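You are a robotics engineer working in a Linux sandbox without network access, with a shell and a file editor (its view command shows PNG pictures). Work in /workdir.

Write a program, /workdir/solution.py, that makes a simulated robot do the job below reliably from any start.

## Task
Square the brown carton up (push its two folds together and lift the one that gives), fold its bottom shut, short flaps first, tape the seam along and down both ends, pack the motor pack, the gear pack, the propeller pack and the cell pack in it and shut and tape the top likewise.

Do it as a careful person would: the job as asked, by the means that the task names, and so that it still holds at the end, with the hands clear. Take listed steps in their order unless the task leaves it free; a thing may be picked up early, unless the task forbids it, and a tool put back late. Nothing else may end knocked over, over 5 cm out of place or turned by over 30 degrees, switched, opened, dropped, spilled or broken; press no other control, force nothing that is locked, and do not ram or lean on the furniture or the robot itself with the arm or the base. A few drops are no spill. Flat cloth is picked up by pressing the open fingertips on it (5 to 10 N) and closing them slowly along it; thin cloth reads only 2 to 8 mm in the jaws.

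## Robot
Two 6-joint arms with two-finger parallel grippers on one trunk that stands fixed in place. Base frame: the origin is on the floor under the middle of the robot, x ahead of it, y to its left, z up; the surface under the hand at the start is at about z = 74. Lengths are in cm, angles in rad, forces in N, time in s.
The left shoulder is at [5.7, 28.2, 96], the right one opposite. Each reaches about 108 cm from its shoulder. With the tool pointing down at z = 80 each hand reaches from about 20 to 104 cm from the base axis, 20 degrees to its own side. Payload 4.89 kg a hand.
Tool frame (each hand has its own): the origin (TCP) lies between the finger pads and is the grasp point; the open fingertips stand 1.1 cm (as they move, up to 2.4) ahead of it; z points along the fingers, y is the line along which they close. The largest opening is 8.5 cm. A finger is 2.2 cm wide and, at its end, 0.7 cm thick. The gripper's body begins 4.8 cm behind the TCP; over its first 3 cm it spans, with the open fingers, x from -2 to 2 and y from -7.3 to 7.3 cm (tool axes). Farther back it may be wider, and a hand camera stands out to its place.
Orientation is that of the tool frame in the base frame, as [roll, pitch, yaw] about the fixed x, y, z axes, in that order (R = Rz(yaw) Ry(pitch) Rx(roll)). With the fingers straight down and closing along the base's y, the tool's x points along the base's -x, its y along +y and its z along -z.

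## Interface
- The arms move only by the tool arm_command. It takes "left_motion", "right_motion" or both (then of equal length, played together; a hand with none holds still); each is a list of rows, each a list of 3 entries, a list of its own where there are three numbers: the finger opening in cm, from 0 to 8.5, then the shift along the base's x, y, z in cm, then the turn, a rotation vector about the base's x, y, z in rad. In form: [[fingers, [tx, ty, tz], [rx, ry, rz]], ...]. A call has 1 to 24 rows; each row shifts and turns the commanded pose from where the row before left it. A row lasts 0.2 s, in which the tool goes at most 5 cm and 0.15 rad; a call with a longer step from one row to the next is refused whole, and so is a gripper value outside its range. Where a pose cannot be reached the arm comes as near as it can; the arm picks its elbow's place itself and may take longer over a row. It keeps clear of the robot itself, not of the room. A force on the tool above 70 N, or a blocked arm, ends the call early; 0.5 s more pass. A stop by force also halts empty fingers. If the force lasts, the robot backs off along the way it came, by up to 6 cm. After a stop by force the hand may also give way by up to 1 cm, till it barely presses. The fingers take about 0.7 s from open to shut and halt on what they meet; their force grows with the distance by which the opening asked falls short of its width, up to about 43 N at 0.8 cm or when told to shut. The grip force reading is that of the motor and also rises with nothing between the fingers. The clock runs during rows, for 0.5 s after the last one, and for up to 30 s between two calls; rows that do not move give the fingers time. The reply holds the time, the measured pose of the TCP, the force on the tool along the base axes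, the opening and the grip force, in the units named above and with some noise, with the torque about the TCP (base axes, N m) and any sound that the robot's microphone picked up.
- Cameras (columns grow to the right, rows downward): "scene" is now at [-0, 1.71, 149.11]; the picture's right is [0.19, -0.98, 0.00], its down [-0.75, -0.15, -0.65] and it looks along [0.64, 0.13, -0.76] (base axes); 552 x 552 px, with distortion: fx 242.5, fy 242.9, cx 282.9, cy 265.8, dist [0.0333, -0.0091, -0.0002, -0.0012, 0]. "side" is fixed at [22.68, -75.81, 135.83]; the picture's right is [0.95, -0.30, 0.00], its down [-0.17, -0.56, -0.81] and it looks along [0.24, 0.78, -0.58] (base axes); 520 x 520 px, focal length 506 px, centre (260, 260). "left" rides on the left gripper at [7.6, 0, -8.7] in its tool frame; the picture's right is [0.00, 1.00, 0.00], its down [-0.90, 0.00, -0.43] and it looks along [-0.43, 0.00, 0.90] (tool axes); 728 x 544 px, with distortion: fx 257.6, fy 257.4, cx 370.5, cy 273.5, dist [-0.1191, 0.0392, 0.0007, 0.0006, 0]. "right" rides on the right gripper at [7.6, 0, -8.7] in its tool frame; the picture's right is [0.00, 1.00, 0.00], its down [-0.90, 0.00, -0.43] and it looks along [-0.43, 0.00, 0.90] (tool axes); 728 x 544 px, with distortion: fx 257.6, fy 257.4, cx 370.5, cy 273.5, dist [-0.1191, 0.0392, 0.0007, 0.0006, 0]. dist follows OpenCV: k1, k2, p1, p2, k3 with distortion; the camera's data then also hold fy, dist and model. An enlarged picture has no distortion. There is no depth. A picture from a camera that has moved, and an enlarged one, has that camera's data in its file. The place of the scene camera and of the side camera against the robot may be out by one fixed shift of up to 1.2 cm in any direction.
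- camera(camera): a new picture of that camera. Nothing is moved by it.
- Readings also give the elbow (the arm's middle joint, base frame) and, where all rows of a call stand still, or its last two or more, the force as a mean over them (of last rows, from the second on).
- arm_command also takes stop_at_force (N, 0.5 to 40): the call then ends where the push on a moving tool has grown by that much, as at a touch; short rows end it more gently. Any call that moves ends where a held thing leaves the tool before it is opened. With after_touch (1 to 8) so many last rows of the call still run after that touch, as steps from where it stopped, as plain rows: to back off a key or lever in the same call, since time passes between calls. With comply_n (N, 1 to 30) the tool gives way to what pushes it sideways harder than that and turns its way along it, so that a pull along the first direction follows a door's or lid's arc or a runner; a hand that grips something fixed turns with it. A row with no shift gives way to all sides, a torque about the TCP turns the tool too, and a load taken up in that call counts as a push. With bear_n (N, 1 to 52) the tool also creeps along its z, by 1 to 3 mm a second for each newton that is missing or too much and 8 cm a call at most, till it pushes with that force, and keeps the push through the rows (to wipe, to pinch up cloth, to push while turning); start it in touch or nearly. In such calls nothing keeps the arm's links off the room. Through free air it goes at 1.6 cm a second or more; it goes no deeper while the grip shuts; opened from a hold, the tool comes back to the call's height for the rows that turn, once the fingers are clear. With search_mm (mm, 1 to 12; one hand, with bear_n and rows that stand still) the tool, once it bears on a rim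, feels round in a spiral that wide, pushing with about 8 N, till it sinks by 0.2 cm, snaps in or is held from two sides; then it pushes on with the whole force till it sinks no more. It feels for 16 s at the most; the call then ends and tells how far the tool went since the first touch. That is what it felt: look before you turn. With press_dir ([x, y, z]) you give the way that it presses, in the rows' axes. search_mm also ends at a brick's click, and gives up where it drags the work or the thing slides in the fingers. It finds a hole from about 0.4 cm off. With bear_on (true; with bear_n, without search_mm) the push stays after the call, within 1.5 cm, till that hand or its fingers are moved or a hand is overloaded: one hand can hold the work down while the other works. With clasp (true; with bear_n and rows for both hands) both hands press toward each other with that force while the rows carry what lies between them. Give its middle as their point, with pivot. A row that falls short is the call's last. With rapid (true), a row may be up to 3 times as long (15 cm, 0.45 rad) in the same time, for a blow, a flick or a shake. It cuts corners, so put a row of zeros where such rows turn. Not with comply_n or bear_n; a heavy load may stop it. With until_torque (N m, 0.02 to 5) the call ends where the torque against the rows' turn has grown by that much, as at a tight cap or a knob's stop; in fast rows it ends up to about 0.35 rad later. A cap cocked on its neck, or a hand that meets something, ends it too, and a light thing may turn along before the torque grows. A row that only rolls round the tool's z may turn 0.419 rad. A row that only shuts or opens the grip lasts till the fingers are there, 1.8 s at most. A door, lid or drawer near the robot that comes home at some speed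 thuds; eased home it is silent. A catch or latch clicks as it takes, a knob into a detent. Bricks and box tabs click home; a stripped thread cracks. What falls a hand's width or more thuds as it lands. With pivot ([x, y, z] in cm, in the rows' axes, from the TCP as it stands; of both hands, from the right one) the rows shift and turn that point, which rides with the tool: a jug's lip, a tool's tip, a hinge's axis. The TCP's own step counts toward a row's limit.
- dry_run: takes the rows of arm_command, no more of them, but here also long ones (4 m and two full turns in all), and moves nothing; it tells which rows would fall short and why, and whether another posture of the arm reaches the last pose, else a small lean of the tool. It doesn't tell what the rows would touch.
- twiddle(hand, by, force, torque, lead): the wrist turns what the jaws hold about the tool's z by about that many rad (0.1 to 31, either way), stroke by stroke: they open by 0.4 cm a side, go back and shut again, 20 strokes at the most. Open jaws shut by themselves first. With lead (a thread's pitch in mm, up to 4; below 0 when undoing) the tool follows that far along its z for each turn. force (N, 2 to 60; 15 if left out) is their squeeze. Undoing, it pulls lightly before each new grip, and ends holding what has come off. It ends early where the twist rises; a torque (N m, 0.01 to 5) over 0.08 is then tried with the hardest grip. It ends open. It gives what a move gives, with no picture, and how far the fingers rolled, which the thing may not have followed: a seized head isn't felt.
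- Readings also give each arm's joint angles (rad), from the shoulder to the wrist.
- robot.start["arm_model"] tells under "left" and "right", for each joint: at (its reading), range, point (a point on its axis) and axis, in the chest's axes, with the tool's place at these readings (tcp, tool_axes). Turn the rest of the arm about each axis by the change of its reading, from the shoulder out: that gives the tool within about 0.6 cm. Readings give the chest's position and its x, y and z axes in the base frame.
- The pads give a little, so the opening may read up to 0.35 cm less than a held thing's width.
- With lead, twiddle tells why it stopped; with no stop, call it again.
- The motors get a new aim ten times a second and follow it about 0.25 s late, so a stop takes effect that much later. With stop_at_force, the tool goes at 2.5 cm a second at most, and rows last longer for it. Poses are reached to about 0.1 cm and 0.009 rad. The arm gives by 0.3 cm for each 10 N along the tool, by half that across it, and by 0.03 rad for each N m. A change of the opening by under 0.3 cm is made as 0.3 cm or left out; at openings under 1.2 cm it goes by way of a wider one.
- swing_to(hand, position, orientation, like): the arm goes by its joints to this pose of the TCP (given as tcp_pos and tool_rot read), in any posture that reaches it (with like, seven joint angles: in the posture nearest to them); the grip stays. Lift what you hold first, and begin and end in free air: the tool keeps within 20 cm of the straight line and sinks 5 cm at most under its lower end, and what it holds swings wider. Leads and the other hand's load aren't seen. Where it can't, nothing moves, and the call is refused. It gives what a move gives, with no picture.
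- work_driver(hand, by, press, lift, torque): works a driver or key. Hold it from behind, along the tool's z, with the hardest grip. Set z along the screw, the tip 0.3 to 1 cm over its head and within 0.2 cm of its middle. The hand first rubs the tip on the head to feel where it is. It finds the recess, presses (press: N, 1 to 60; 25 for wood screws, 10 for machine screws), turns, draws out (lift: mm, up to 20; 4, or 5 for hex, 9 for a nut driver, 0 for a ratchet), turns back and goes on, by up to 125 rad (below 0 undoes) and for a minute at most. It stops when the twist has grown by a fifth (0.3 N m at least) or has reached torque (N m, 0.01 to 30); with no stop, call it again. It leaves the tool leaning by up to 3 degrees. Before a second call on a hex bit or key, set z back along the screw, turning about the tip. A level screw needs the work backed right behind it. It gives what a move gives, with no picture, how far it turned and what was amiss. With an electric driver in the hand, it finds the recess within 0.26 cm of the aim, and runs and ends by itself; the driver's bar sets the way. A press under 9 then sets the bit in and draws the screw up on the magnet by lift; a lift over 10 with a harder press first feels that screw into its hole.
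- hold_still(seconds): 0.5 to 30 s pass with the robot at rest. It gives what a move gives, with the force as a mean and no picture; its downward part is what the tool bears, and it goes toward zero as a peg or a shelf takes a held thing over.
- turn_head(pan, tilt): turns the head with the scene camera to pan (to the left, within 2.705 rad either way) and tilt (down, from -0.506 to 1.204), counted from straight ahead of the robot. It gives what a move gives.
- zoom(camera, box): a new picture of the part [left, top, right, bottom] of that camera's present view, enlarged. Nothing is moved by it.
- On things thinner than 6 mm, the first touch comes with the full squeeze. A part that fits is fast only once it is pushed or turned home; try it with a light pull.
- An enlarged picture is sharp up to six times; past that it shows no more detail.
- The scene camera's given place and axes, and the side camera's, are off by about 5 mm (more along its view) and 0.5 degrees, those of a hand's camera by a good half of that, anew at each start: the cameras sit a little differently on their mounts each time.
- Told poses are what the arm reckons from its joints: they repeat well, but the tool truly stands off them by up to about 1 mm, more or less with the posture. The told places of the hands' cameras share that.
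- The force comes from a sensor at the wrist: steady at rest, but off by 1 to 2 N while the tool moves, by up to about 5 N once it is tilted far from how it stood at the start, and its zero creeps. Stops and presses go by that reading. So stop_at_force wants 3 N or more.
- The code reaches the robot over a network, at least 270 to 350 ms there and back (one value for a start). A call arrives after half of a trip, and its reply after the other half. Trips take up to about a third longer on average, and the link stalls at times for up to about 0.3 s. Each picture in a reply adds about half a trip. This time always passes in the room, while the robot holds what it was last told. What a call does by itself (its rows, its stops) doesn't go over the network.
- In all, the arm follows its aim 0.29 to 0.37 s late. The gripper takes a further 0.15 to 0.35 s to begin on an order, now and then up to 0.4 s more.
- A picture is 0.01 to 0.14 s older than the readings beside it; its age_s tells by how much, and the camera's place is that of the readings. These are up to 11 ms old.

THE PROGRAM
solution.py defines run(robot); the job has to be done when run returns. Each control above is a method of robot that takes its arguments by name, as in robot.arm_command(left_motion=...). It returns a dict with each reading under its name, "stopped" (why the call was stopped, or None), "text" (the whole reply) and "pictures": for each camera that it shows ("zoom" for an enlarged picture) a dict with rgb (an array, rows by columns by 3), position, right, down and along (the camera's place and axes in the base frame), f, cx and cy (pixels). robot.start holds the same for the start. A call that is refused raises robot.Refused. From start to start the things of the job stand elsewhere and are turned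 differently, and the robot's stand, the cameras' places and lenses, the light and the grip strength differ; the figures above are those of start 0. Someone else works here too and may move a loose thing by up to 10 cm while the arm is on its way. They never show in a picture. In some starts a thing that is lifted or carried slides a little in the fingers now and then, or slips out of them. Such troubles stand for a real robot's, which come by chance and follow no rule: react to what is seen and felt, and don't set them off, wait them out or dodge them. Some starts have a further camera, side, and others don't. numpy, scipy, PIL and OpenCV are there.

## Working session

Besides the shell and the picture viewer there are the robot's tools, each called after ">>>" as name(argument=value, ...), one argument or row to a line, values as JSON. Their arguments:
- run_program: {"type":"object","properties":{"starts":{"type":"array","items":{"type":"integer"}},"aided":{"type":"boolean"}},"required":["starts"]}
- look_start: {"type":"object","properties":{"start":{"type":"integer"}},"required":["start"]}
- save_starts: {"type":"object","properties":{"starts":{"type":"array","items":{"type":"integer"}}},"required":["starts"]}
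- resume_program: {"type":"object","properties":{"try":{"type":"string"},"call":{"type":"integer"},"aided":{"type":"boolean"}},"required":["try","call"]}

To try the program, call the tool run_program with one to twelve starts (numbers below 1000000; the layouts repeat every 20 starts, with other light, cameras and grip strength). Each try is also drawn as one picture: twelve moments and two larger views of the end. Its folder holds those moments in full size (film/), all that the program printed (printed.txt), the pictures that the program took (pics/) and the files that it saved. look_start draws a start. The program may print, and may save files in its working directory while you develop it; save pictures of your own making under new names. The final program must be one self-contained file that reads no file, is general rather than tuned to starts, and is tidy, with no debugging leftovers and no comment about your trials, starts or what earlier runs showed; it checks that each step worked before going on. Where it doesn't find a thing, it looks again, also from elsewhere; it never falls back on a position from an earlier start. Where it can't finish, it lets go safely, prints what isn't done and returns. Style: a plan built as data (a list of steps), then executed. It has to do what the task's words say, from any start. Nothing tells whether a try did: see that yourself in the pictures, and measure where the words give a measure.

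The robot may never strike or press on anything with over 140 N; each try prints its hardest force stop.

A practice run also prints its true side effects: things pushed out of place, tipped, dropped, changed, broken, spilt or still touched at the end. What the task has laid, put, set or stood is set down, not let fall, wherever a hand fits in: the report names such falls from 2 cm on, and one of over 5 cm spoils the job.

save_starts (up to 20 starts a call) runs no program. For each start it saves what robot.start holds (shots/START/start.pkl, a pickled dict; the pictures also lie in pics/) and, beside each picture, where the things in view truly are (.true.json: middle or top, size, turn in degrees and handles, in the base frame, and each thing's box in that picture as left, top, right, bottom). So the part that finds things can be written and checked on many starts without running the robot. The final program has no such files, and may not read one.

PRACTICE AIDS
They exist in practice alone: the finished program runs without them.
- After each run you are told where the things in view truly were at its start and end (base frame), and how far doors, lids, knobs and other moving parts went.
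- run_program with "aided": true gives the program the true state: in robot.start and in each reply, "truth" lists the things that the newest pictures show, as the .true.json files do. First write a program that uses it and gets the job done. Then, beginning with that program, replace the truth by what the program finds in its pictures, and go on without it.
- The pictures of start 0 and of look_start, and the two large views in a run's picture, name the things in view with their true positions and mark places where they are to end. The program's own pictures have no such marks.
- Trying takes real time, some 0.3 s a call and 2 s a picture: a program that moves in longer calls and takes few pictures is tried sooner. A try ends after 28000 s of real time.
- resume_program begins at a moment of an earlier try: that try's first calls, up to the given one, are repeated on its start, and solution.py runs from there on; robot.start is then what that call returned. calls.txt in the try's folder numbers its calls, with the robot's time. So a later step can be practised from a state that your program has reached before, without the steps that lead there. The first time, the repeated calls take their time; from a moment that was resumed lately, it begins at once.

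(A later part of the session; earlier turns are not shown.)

```bash
cd /workdir && sed -n 441,880p src/d_job.py; cat src/e_plan.py
```

```text
        if "tray" in self.places:
            self.see_carton()
            outline = carried(self.carton.pose @ shift(z=self.carton.height), self.carton.outline())
            home = [block(self.homes["tray"], 19, 25, 20)]
            if distance_to(home, outline).min() < 2:
                by = self.drag("right", outline, self.fixtures(), lambda by: distance_to(home, carried(by, outline)).min() - 3,
                               difference(self.carton.pose, self.places["turning"])[0][:2], 12)
                if by is None:
                    raise Failure("there is no other place for the carton")
                self.carton = self.carton.at(by @ self.carton.pose)
                self.see_carton(in_doubt=True)
            self.slide_tray(self.homes["tray"])

    # ---- choosing places

    def standing_room(self, carton):
        """The carton's room among the other things, and on the table."""
        points = carried(carton.pose @ shift(z=carton.height), carton.outline())
        return vec(distance_to(self.fixtures(), points).min() - 1, self.table_room(points) + 1)

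    def standing_up_room(self, gun, grasp, carton, keys, draw, turn):
        way = standing_keys(gun, grasp, draw, turn)
        return room_along([{"right": [raised(way[0], 8), *way[::2]]}], keys, self.fixtures(GUN) + [carton.body()],
                          {"right": load_of(GUN, grasp)})

    def working_room(self, height, x, y, yaw, gun_lean):
        pose, grasp = place(x, y, yaw), gun_grasp(gun_lean)
        crept = pose @ CREEP[height]
        bodies, holding = self.fixtures(GUN), {"right": load_of(GUN, grasp)}
        legs = [*short_flap_legs(pose, height).values(), *long_flap_legs(crept, height).values()]
        return np.concatenate([self.standing_room(Carton(pose, 1)) - 2, room_along(legs, HOME, bodies),
                               room_along(taping_outline(top_of(crept, height), grasp), HOME, bodies, holding)])

    def carrying_room(self, start, end, grips):
        bodies = carry_bodies(start, end)
        points = np.vstack([carried(body, start.outline()) for body in bodies])
        return np.append(room_along(carry_legs(bodies, grips).values(), HOME, self.fixtures()),
                         distance_to(self.fixtures(), points).min() - 1)

    def turning_room(self, x, y, yaw, *grips):
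        stances = [Carton(place(x, y, yaw), turns, 2) for turns in (1, 2, 3)]
        return np.concatenate([self.standing_room(stance) for stance in stances]
                              + [self.carrying_room(stances[i], stances[i + 1], grips[4 * i:4 * i + 4]) for i in (0, 1)])

    def squaring_room(self, pose, lean, *grips):
        squared = Carton(pose, 0)
        return np.concatenate([room_along(squaring_legs(pose, lean).values(), HOME, self.fixtures()),
                               self.carrying_room(squared, squared.at(self.places["turning"], 1), grips)])

    def room_at_best_places(self):
        """The gun needs no room where it lies if it has to be fetched from there anyway."""
        def gun_room(carton, lean, *standing):
            return self.standing_up_room(self.things[GUN], gun_grasp(lean), carton, HOME, *standing)

        def room_of(x, y, yaw, lean, *standing):
            room = self.working_room(height, x, y, yaw, lean)
            return np.append(room, gun_room(Carton(place(x, y, yaw), 1, 2), lean, *standing)) if in_reach else room

        rooms, in_reach = [], search(lambda *settings: gun_room(self.carton, *settings), USUAL_GUN, GUN_SPREAD, 5, 24)[1] > 0
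        for name, height, yaw in (("bottom", BOTTOM_UP, 52), ("top", UPRIGHT, 57)):
            settings, room = search(room_of, (49, -19, yaw, *USUAL_GUN), (8, 11, 15, *GUN_SPREAD), 10)
            self.places[name] = place(*settings[:3])
            rooms.append(room)
        settings, room = search(self.turning_room, (*settings[:2], 92, *USUAL_GRIPS * 2), (9, 9, 15, *GRIP_SPREAD * 2), 12, 60)
        self.places["turning"] = place(*settings[:3])
        return min(room, *rooms)

    def choose_places(self):
        """If the tray is in the way, it gets a place farther from the table's edge for the time being."""
        tray, room = self.things["tray"], self.room_at_best_places()
        if room < -1.5:
            self.things["tray"] = self.places["tray"] = shift(*20 * self.things["table"][:3, 0]) @ tray
            room, self.things["tray"] = self.room_at_best_places(), tray
        if room < -1.5:
            raise Failure("there is no room to work on the carton")

    # ---- squaring and turning

    def squeeze(self, free):
        """With what force the hands push the carton's ends together, given what they read when free."""
        return min(END[hand] * (self.arms.force(hand) - free[hand]) @ self.carton.pose[:3, 0] for hand in HANDS)

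    def room_to_square(self, pose):
        (lean, *_), room = search(lambda *settings: self.squaring_room(pose, *settings),
                                  (15, *USUAL_GRIPS), (5, *GRIP_SPREAD), 5, 24)
        return lean, room

    def make_room(self):
        """Slides the flat carton to a better place if the hands could not square it up and lift it where it lies."""
        def room_at(x, y, yaw, *settings):
            flat = self.carton.at(place(x, y, yaw))
            return np.append(self.squaring_room(flat.pose, *settings), self.standing_room(flat))

        def legs_for():
            attitudes, _ = search(lambda *attitudes: room_along(sliding_legs(self.carton.pose, goal, attitudes).values(),
                                                                HOME, self.fixtures()), (125, 25, 215, 25), (25, 10) * 2, 4, 20)
            return sliding_legs(self.carton.pose, goal, attitudes)

        arms = self.arms
        _, room = self.room_to_square(self.carton.pose)
        if room > 1:
            return
        settings, better = search(room_at, (*spot_of(self.places["turning"]), 15, *USUAL_GRIPS), (4, 5, 10, 5, *GRIP_SPREAD))
        if better < room + 0.5:
            return
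        goal = place(*settings[:3])
        legs = self.approach(legs_for, self.see_carton)
        arms.follow(legs["near"])
        unloaded = {hand: arms.force(hand) for hand in HANDS}
        arms.follow(legs["down"], 0.6)
        for hand in HANDS:
            arms.press(hand, 6, unloaded[hand])
        deeper = {hand: arms.keys[hand][0][2, 3] - legs["slide"][hand][0][0][2, 3] for hand in HANDS}
        arms.follow({hand: [raised(key, deeper[hand]) for key in legs["slide"][hand]] for hand in HANDS}, 1.2)
        self.carton = self.carton.at(goal)
        arms.follow(legs["leave"])

    def square_up(self):
        def legs_for():
            lean, room = self.room_to_square(self.carton.pose)
            if room < -1.5:
                raise Failure("there is no room where it lies")
            return squaring_legs(self.carton.pose, lean)

        arms, legs = self.arms, self.approach(legs_for, self.see_carton)
        arms.follow(legs["above"])
        arms.follow(legs["down"], 2.5)
        free = {hand: arms.force(hand) for hand in HANDS}
        arms.follow(legs["squeeze"], 0.5)
        if self.squeeze(free) < 12:
            raise Failure("the hands found no folds between them")
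        arms.follow(legs["lift"], 0.6)
        if self.squeeze(free) > 10:
            arms.follow({hand: legs["lift"][hand][::-1] + legs["down"][hand] for hand in HANDS}, 0.8)
            raise Failure("the fold did not give")
        for name, step in (("raise", 1.3), ("make room", 4), ("overbend", 1.5), ("ease", 1.2)):
            arms.follow(legs[name], step)
        self.carton = Carton(self.carton.pose, 0)

    def carry(self, where, quarters):
        arms, pose = self.arms, self.places[where]

        def legs_for():
            start, end = self.carton, self.carton.at(pose, quarters)
            grips, _ = search(lambda *grips: self.carrying_room(start, end, grips), USUAL_GRIPS, GRIP_SPREAD, 5, 24)
            return carry_legs(carry_bodies(start, end), grips)

        legs = self.approach(legs_for, self.see_carton)
        arms.follow(legs["beside"])
        free = {hand: arms.force(hand) for hand in HANDS}
        arms.follow(legs["near"], 1.0)
        arms.follow(legs["clasp"], 0.25)
        if self.squeeze(free) < 3:
            raise Failure("the hands found no carton between them")
        arms.follow(legs["carry"], 1.8, 0.1)
        self.carton = self.carton.at(pose, quarters)
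        arms.follow(legs["let go"], 0.5)
        arms.follow(legs["leave"], 3)

    # ---- folding

    def fold_short_flaps(self, folds):
        """So many pairs of flaps stay folded from before."""
        arms = self.arms
        if self.carton.folds > folds:
            self.carton = self.carton.folded(folds + AJAR)
        legs = self.approach(lambda: short_flap_legs(self.carton.pose, self.carton.height), self.see_carton)
        arms.follow(legs["above"])
        unloaded = arms.force("left")
        self.carton = self.carton.folded(folds + 1)
        for name, step in (("down", 2.5), ("fold", 0.9), ("take over", 1.0)):
            arms.follow(legs[name], step)
        arms.press("left", 7, unloaded)
        arms.follow(legs["leave"])
        self.carton = self.carton.at(self.carton.pose @ CREEP[self.carton.height])

    def fold_long_flaps(self):
        arms = self.arms
        legs = self.approach(lambda: long_flap_legs(self.carton.pose, self.carton.height), lambda: self.see_carton(["right"]))
        for name, step in (("first above", 3), ("first", 0.7), ("make room", 3), ("first down", 0.8)):
            arms.follow(legs[name], step)
        self.unloaded = arms.force("left")
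        arms.follow(legs["second"], 0.8)
        arms.follow(legs["leave"])
        arms.press("left", 12, self.unloaded)
        self.carton = self.carton.folded(self.carton.folds + 1)

    # ---- handling the tape gun

    def see_grasp(self):
        """Looks at how the gun sits in the fingers now."""
        grasp, fit = grasp_seen(self.views("right")[0], self.arms.pose("right"), self.grasp)
        if fit < 0.35:
            raise Failure("the gun does not sit in the fingers as it should")
        self.grasp, self.arms.loads["right"] = grasp, load_of(GUN, grasp)

    def standing_way(self, gun, grasp):
        """The best draw and turn for standing the gun up from this pose, and the room that they leave."""
        return search(lambda *standing: self.standing_up_room(gun, grasp, self.carton, self.arms.keys, *standing),
                      USUAL_GUN[1:], GUN_SPREAD[1:], 4, 20)

    def taping_grasp(self):
        """The grasp by which the gun is best stood up and used, and the room that it has for being stood up."""
        keys, gun, top = self.arms.keys, self.things[GUN], top_of(self.carton.pose, self.carton.height)

        def room_of(lean, *standing):
            grasp = gun_grasp(lean)
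            return np.append(self.standing_up_room(gun, grasp, self.carton, keys, *standing),
                             room_along(taping_outline(top, grasp), keys, self.fixtures(GUN), {"right": load_of(GUN, grasp)}))

        grasp = gun_grasp(search(room_of, USUAL_GUN, GUN_SPREAD, 5, 24)[0][0])
        return grasp, self.standing_way(gun, grasp)[1] if lies_flat(GUN, gun) else -math.inf

    def best_rest(self, grasp, at_home):
        """Where the gun, held by this grasp, is best laid down, and the room for that."""
        def room_of(x, y, yaw):
            rest, keys = place(x, y, yaw), self.arms.keys
            way, outline = gun_laying_keys(rest, grasp), carried(rest, FALLEN_LOOKS[GUN].points[::3])
            room = room_along([{"right": [raised(way[0], 7), *way[::2], backed(way[-1], 5)]}], keys, self.obstacles(GUN))
            if at_home:
                return room
            return np.concatenate([room, [distance_to(self.obstacles(GUN), outline).min() - 3, self.table_room(outline) - 1],
                                   self.standing_up_room(rest, gun_grasp(USUAL_GUN[0]), self.carton, keys, *USUAL_GUN[1:])])

        spot, room = search(room_of, spot_of(self.homes.get(GUN, self.things[GUN])), [0.1] * 3 if at_home else (22, 12, 35), 6, 24)
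        return place(*spot), room

    def move_gun(self, at_home):
        """Takes it however it lies, and lays it right side up where it belongs, or else where it can be stood up."""
        def choose():
            room, grasp = max(self.grasps_with_room(GUN, self.things[GUN], grasps), key=lambda entry: merit(entry[0]))
            return grasp, room.min()

        if self.unloaded is None:
            self.travel({"left": HOME["left"]})
        grasps = [grasp for grasp in grasps_of(GUN, self.things[GUN]) if self.best_rest(grasp, at_home)[1] > 0]
        if not grasps or choose()[1] < TIGHT and not self.slide_free(GUN, grasps):
            raise Failure("the hand cannot get at the gun's handle")
        self.take(GUN, choose)
        rest, _ = self.best_rest(self.grasp, at_home)
        way = gun_laying_keys(rest, self.grasp)
        self.arms.follow({"right": [raised(self.arms.keys["right"], 9)]}, 2)
        self.travel({"right": raised(way[0], 7)}, 3, 0.1)
        self.arms.follow({"right": [raised(way[0], 3), *way[1:-1]]}, 1.2, 0.06)
        self.set_down(way[-1])
        self.things[GUN] = rest
        self.see_thing(GUN)

    def ready_gun(self):
        """Sees to it that the gun lies flat where the right hand can stand it up."""
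        self.empty_hands()
        if GUN in self.unsure:
            self.search_for(GUN)
        for _ in range(3):
            if self.taping_grasp()[1] > TIGHT:
                return
            self.move_gun(at_home=False)
        raise Failure("the tape gun does not come to lie as it should")

    def take_gun(self):
        arms = self.arms
        self.take(GUN, self.taping_grasp)
        self.see_grasp()
        self.picked_at = None
        standing, _ = self.standing_way(self.things[GUN], self.grasp)
        arms.follow({"right": standing_keys(arms.pose("right") @ np.linalg.inv(self.grasp), self.grasp, *standing)}, 2, 0.1)
        arms.follow({"right": [raised(arms.keys["right"], 3)]})

    def lay_gun_down(self):
        """Where it belongs if it can be laid there from hanging, else where it was taken from."""
        for rest in (self.homes[GUN], self.things[GUN]):
            standing, room = self.standing_way(rest, self.grasp)
            if room > TIGHT:
                break
        self.travel({"right": raised(standing_keys(rest, self.grasp, *standing)[-1], 3)}, 3, 0.1)
        try:
            self.see_grasp()
            doubt = 0
        except Failure:
            doubt = 9    # the gun is levelled this much higher, and the table then rights it in the fingers
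        way = standing_keys(rest, self.grasp, *standing)
        self.arms.follow({"right": [raised(key, doubt) for key in way[::-1]] + way[:1]}, 2, 0.1)
        self.set_down((rest @ self.grasp, 0.0))
        self.things[GUN] = rest

    def put_gun_back(self):
        """Fetches it if it then lies out of its place."""
        self.empty_hands()
        self.see_thing(GUN)
        for _ in range(3):
            if apart(self.homes[GUN] @ shift(9), self.things[GUN] @ shift(9), 8) < 3.5:
                return
            self.move_gun(at_home=lies_flat(GUN, self.things[GUN]))
        raise Failure("the tape gun does not stay in its place")

    # ---- taping

    def see_seam(self):
        self.see_carton(["right"], np.linalg.norm(difference(self.carton.pose, self.arms.pose("right"))[0][:2]) > 15)

    def hold_flaps(self, hold):
        arms = self.arms
        if self.unloaded is None:
            self.travel({"left": raised(hold, 4)})
        arms.follow({"left": [raised(arms.keys["left"], 2.5), raised(hold, 2.5), raised(hold, 0.5)]}, 2.5)
        self.unloaded = arms.force("left")
        arms.follow({"left": [raised(hold, -0.2)]}, 0.4)
        arms.press("left", 8, self.unloaded)

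    def tape(self):
        arms, top = self.arms, top_of(self.carton.pose, self.carton.height)
        if self.unloaded is None:
            self.hold_flaps(seam_hold_key(top))
        self.travel({"right": taping_key(top, self.grasp, 14, 4, 87)}, 3, 0.1)
        self.see_grasp()
        roller = Roller(arms, top, self.grasp)
        roller.move((14, 3, 90), (WALL + 1.2, -TAPE_LEG, 95), step=2.5)
        arms.press("left", 12, self.unloaded)
        roller.tape_wall(1, -TAPE_LEG, -0.6, 95)
        roller.climb()
        arms.press("left", 8, self.unloaded)
        roller.tape_top((9.2, 89), (7.6, 87), (6, 86))
        self.hold_flaps(lane_hold_key(top))
        roller.tape_top((4, 79), (2, 73), (-1, 70), (-4, 67), (-7, 57), (-9.8, 47))
        height = roller.at[1]
        arms.press("left", 13, self.unloaded)
        roller.move((-11.3, height + 0.2, 45), (-12.4, height - 0.1, 40), (-WALL - 1.4, 0.2, 36), (-WALL - 1.4, -1.2, 35))
        roller.tape_wall(-1, -1.2, -TAPE_LEG, 35)
        roller.cut()
        arms.follow({"left": [raised(arms.keys["left"], 2), raised(backed(arms.keys["left"], 8), 6)]})
        self.unloaded = None
        if roller.parted:
            raise Failure("the strip has parted on the seam")

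    def check_tape(self):
        """Each hand looks at its half of the seam and at its end wall. The tape is redder than the card, or it gleams."""
        top = top_of(self.carton.pose, self.carton.height)
        for hand in HANDS:
            end = END[hand]
            views = self.go_and_view([hand], carried(top, vec(16 * end, 0, -1)), 24, [yaw_of(top) + 90 - 90 * end], 12, (12, 10))
            if not views:
                raise Failure(f"the {hand} hand has no room to look at it")
            top = top_of(self.carton.find(views, 3, 8, 0.8, 0.15)[0], self.carton.height)
            for part, points in (("seam", [(end * x, 0, 0) for x in (1, 3.5, 6, 8.5)]),
                                 ("end", [(end * 10.7, 0, -z) for z in (2.2, 3.1, 4)])):
                left, *lane, right = (views[0].shades(carried(top, np.array(points) + Y * y)) for y in (-5, -1.2, 0, 1.2, 5))
                redder, brighter = (np.array(lane) - (left + right) / 2).transpose(1, 0, 2)
                if np.any((redder + np.maximum(0, brighter) > 0.08).sum(0) < 2):
                    raise Failure(f"the tape is missing on the {hand} {part}")

    # ---- packing

    def pack_grasp(self, name):
        """The best grasp, and its room. One across the pack's width and with little turning to the carton is preferred."""
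        def worth(room, grasp):
            _, turn = difference(self.things[name] @ grasp, self.carton.pose @ leaning(90 + 90 * PACK_ENDS[name], 0))
            return merit(room) - np.linalg.norm(turn) / 3 - spans(name, grasp)[1] / 2 - 100 * (room.min() < TIGHT)

        pose = self.things[name]
        room, grasp = max(self.grasps_with_room(name, pose, grasps_of(name, pose)), key=lambda entry: worth(*entry))
        return grasp, room.min()

    def is_packed(self, name):
        x, y, z = carried(np.linalg.inv(self.carton.pose) @ self.things[name], LOOKS[name].points).T
        return abs(x).max() < HALF_LENGTH + 0.7 and abs(y).max() < HALF_WIDTH + 0.7 and z.max() < 2 * BOARD + STACK

    def tip_over(self, name):
        """Leans a pack that stands on edge till it comes to lie flat."""
        arms = self.arms
        self.take(name, lambda: self.pack_grasp(name))
        (pose, opening), (_, across, height) = arms.keys["left"], spans(name, self.grasp)
        ways = [(pose @ about((0, side * across / 2, finger_reach(across) + height - 3), spin("x", 42 * side)), opening) for side in (1, -1)]
        key = max(ways, key=lambda key: merit(room_along([{"left": [key]}], arms.keys, self.surroundings(name))))
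        arms.follow({"left": [raised(arms.keys["left"], 2), raised(key, 2)]}, 1.5)
        self.set_down(key)
        self.search_for(name)

    def ready_pack(self, name):
        """Looks at this pack and those that follow it, and sees to it that this one lies flat and free."""
        self.empty_hands()
        tray = self.things["tray"]
        views = self.go_and_view(["left"], tray[:3, 3], 36, [180], 0)
        for other in set(list(PACKS)[list(PACKS).index(name):]) - self.unsure:
            pose, fit = LOOKS[other].find(views, tray @ shift(z=0.4 + SIZES[other][2] / 2), 20, 90, 1)
            self.things[other] = pose if fit > FAINTLY_LIKE else self.things.get(other, tray)
            if fit <= FAINTLY_LIKE:
                self.unsure.add(other)
        if name in self.unsure:
            self.search_for(name)
        for _ in range(3):
            grasp, room = self.pack_grasp(name)
            if room > TIGHT and spans(name, grasp)[2] > 4:
                self.tip_over(name)
            elif room > TIGHT or not self.slide_free(name, grasps_of(name, self.things[name])):
                return

    def pack(self, name):
        """One that has fallen into the carton is laid properly too, if the fingers can get at it."""
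        def key_at(height):
            pose, _ = touching(self.carton.pose, (4.6 * PACK_ENDS[name], 0, 2 * BOARD + height + 1),
                               leaning(90 + 90 * PACK_ENDS[name], 0), spans(name, self.grasp)[1])
            return pose, openings(name, self.grasp)[1]

        if self.is_packed(name) and self.pack_grasp(name)[1] < TIGHT:
            return
        self.take(name, lambda: self.pack_grasp(name))
        self.arms.follow({"left": [self.above(self.arms.keys["left"], 7)]})
        self.approach(lambda: {"above": {"left": [key_at(19)]}}, lambda: self.see_carton(["right"]))
        self.arms.follow({"left": [key_at(STACK)]})
        self.set_down(key_at(0), STACK - SIZES[name][2])
        self.see_thing(name)
        if not self.is_packed(name):
            raise Failure(f"the {name} does not lie in the carton")

    # ---- after a failure, and at the end

    def withdraw(self, hands):
        """Opens the hands that hold nothing, and takes them up and away from the work."""
        def way_out(hand):
            key = arms.keys[hand]
            ways = [[raised(backed(key, back / 3), 1.5), self.above(backed(key, back), up)] for back, up in ((4, 9), (0, 9), (0, 1.5))]
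            return max(ways, key=lambda way: min(0, room_along([{hand: way[1:]}], arms.keys, self.obstacles()).min()))

        arms = self.arms
        arms.resume_from_reading(HANDS)
        if self.held and not arms.holds(hand_for(self.held)):
            self.things[self.held], self.held = arms.pose(hand_for(self.held)), None
        for hand in hands:
            if hand == "left":
                self.unloaded = None
            if not arms.holds(hand):
                arms.grip(hand, min(OPEN, arms.width(hand) + 1.5))
        arms.follow({hand: way_out(hand) for hand in hands}, 2)

    def let_go(self):
        self.empty_hands()
        self.withdraw(HANDS)

    def go_home(self):
        self.travel(HOME)


# ------------------------------------------------------------------ the plan

class Step:
    """After a failure these hands withdraw, and the plan goes on so many steps further back."""

    def __init__(self, what, action, *arguments, hands=HANDS, back=0, needed=True):
        self.what, self.action, self.arguments = what, action, arguments
        self.hands, self.back, self.needed = hands, back, needed


def closing(end, folds):
    return [Step(f"have the tape gun at hand for the {end}", Job.ready_gun),
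            Step(f"fold the {end}'s short flaps", Job.fold_short_flaps, folds),
            Step(f"fold the {end}'s long flaps", Job.fold_long_flaps, back=1),
            Step(f"have the tape gun at hand while holding the {end}", Job.ready_gun, back=3),
            Step(f"see where the {end}'s seam lies", Job.see_seam, hands=["right"]),
            Step(f"take the tape gun for the {end}", Job.take_gun, hands=["right"], back=2),
            Step(f"tape the {end}", Job.tape, hands=["right"], back=3),
            Step(f"put the tape gun back after the {end}", Job.put_gun_back, hands=["right"], needed=False),
            Step(f"check the {end}'s tape", Job.check_tape, back=5)]


def packing(name):
    return [Step(f"have the {name} at hand", Job.ready_pack, name, hands=["left"]),
            Step(f"pack the {name}", Job.pack, name, hands=["left"], back=1)]


PLAN = [
    Step("find the things", Job.survey),
    Step("choose where to work", Job.choose_places),
    Step("slide the tray aside if it is in the way", Job.slide_tray_aside),
    Step("make room round the flat carton", Job.make_room),
    Step("square the carton up", Job.square_up, back=1),
    Step("turn it bottom up", Job.carry, "turning", 1),
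    Step("set it down to work on", Job.carry, "bottom", 0),
    *closing("bottom", 0),
    Step("take the carton to where it can be turned", Job.carry, "turning", 0),
    Step("lay it on its side", Job.carry, "turning", 1),
    Step("stand it upright", Job.carry, "turning", 1),
    Step("set it down to pack", Job.carry, "top", 0),
    *(step for name in PACKS for step in packing(name)),
    *closing("top", 2),
    Step("slide the tray back if it was moved", Job.slide_tray_back, needed=False),
    Step("take the hands clear", Job.go_home),
]
TRIES = 5


def run(robot):
    job, number, failures, undone = Job(robot), 0, [0] * len(PLAN), []
    while number < len(PLAN):
        step = PLAN[number]
        try:
            step.action(job, *step.arguments)
            number += 1
        except (Failure, robot.Refused) as failure:
            print(f"Could not {step.what}: {failure}.")
            failures[number] += 1
            with suppress(Failure, robot.Refused):
                job.withdraw(step.hands)
            if failures[number] < TRIES:
                number -= step.back
                continue
            with suppress(Failure, robot.Refused):
                job.let_go()
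            given_up = PLAN[number:] if step.needed else [step]
            undone += [step.what for step in given_up]
            number += len(given_up)
    print("Not done: " + "; ".join(undone) + "." if undone else "Done.")
```

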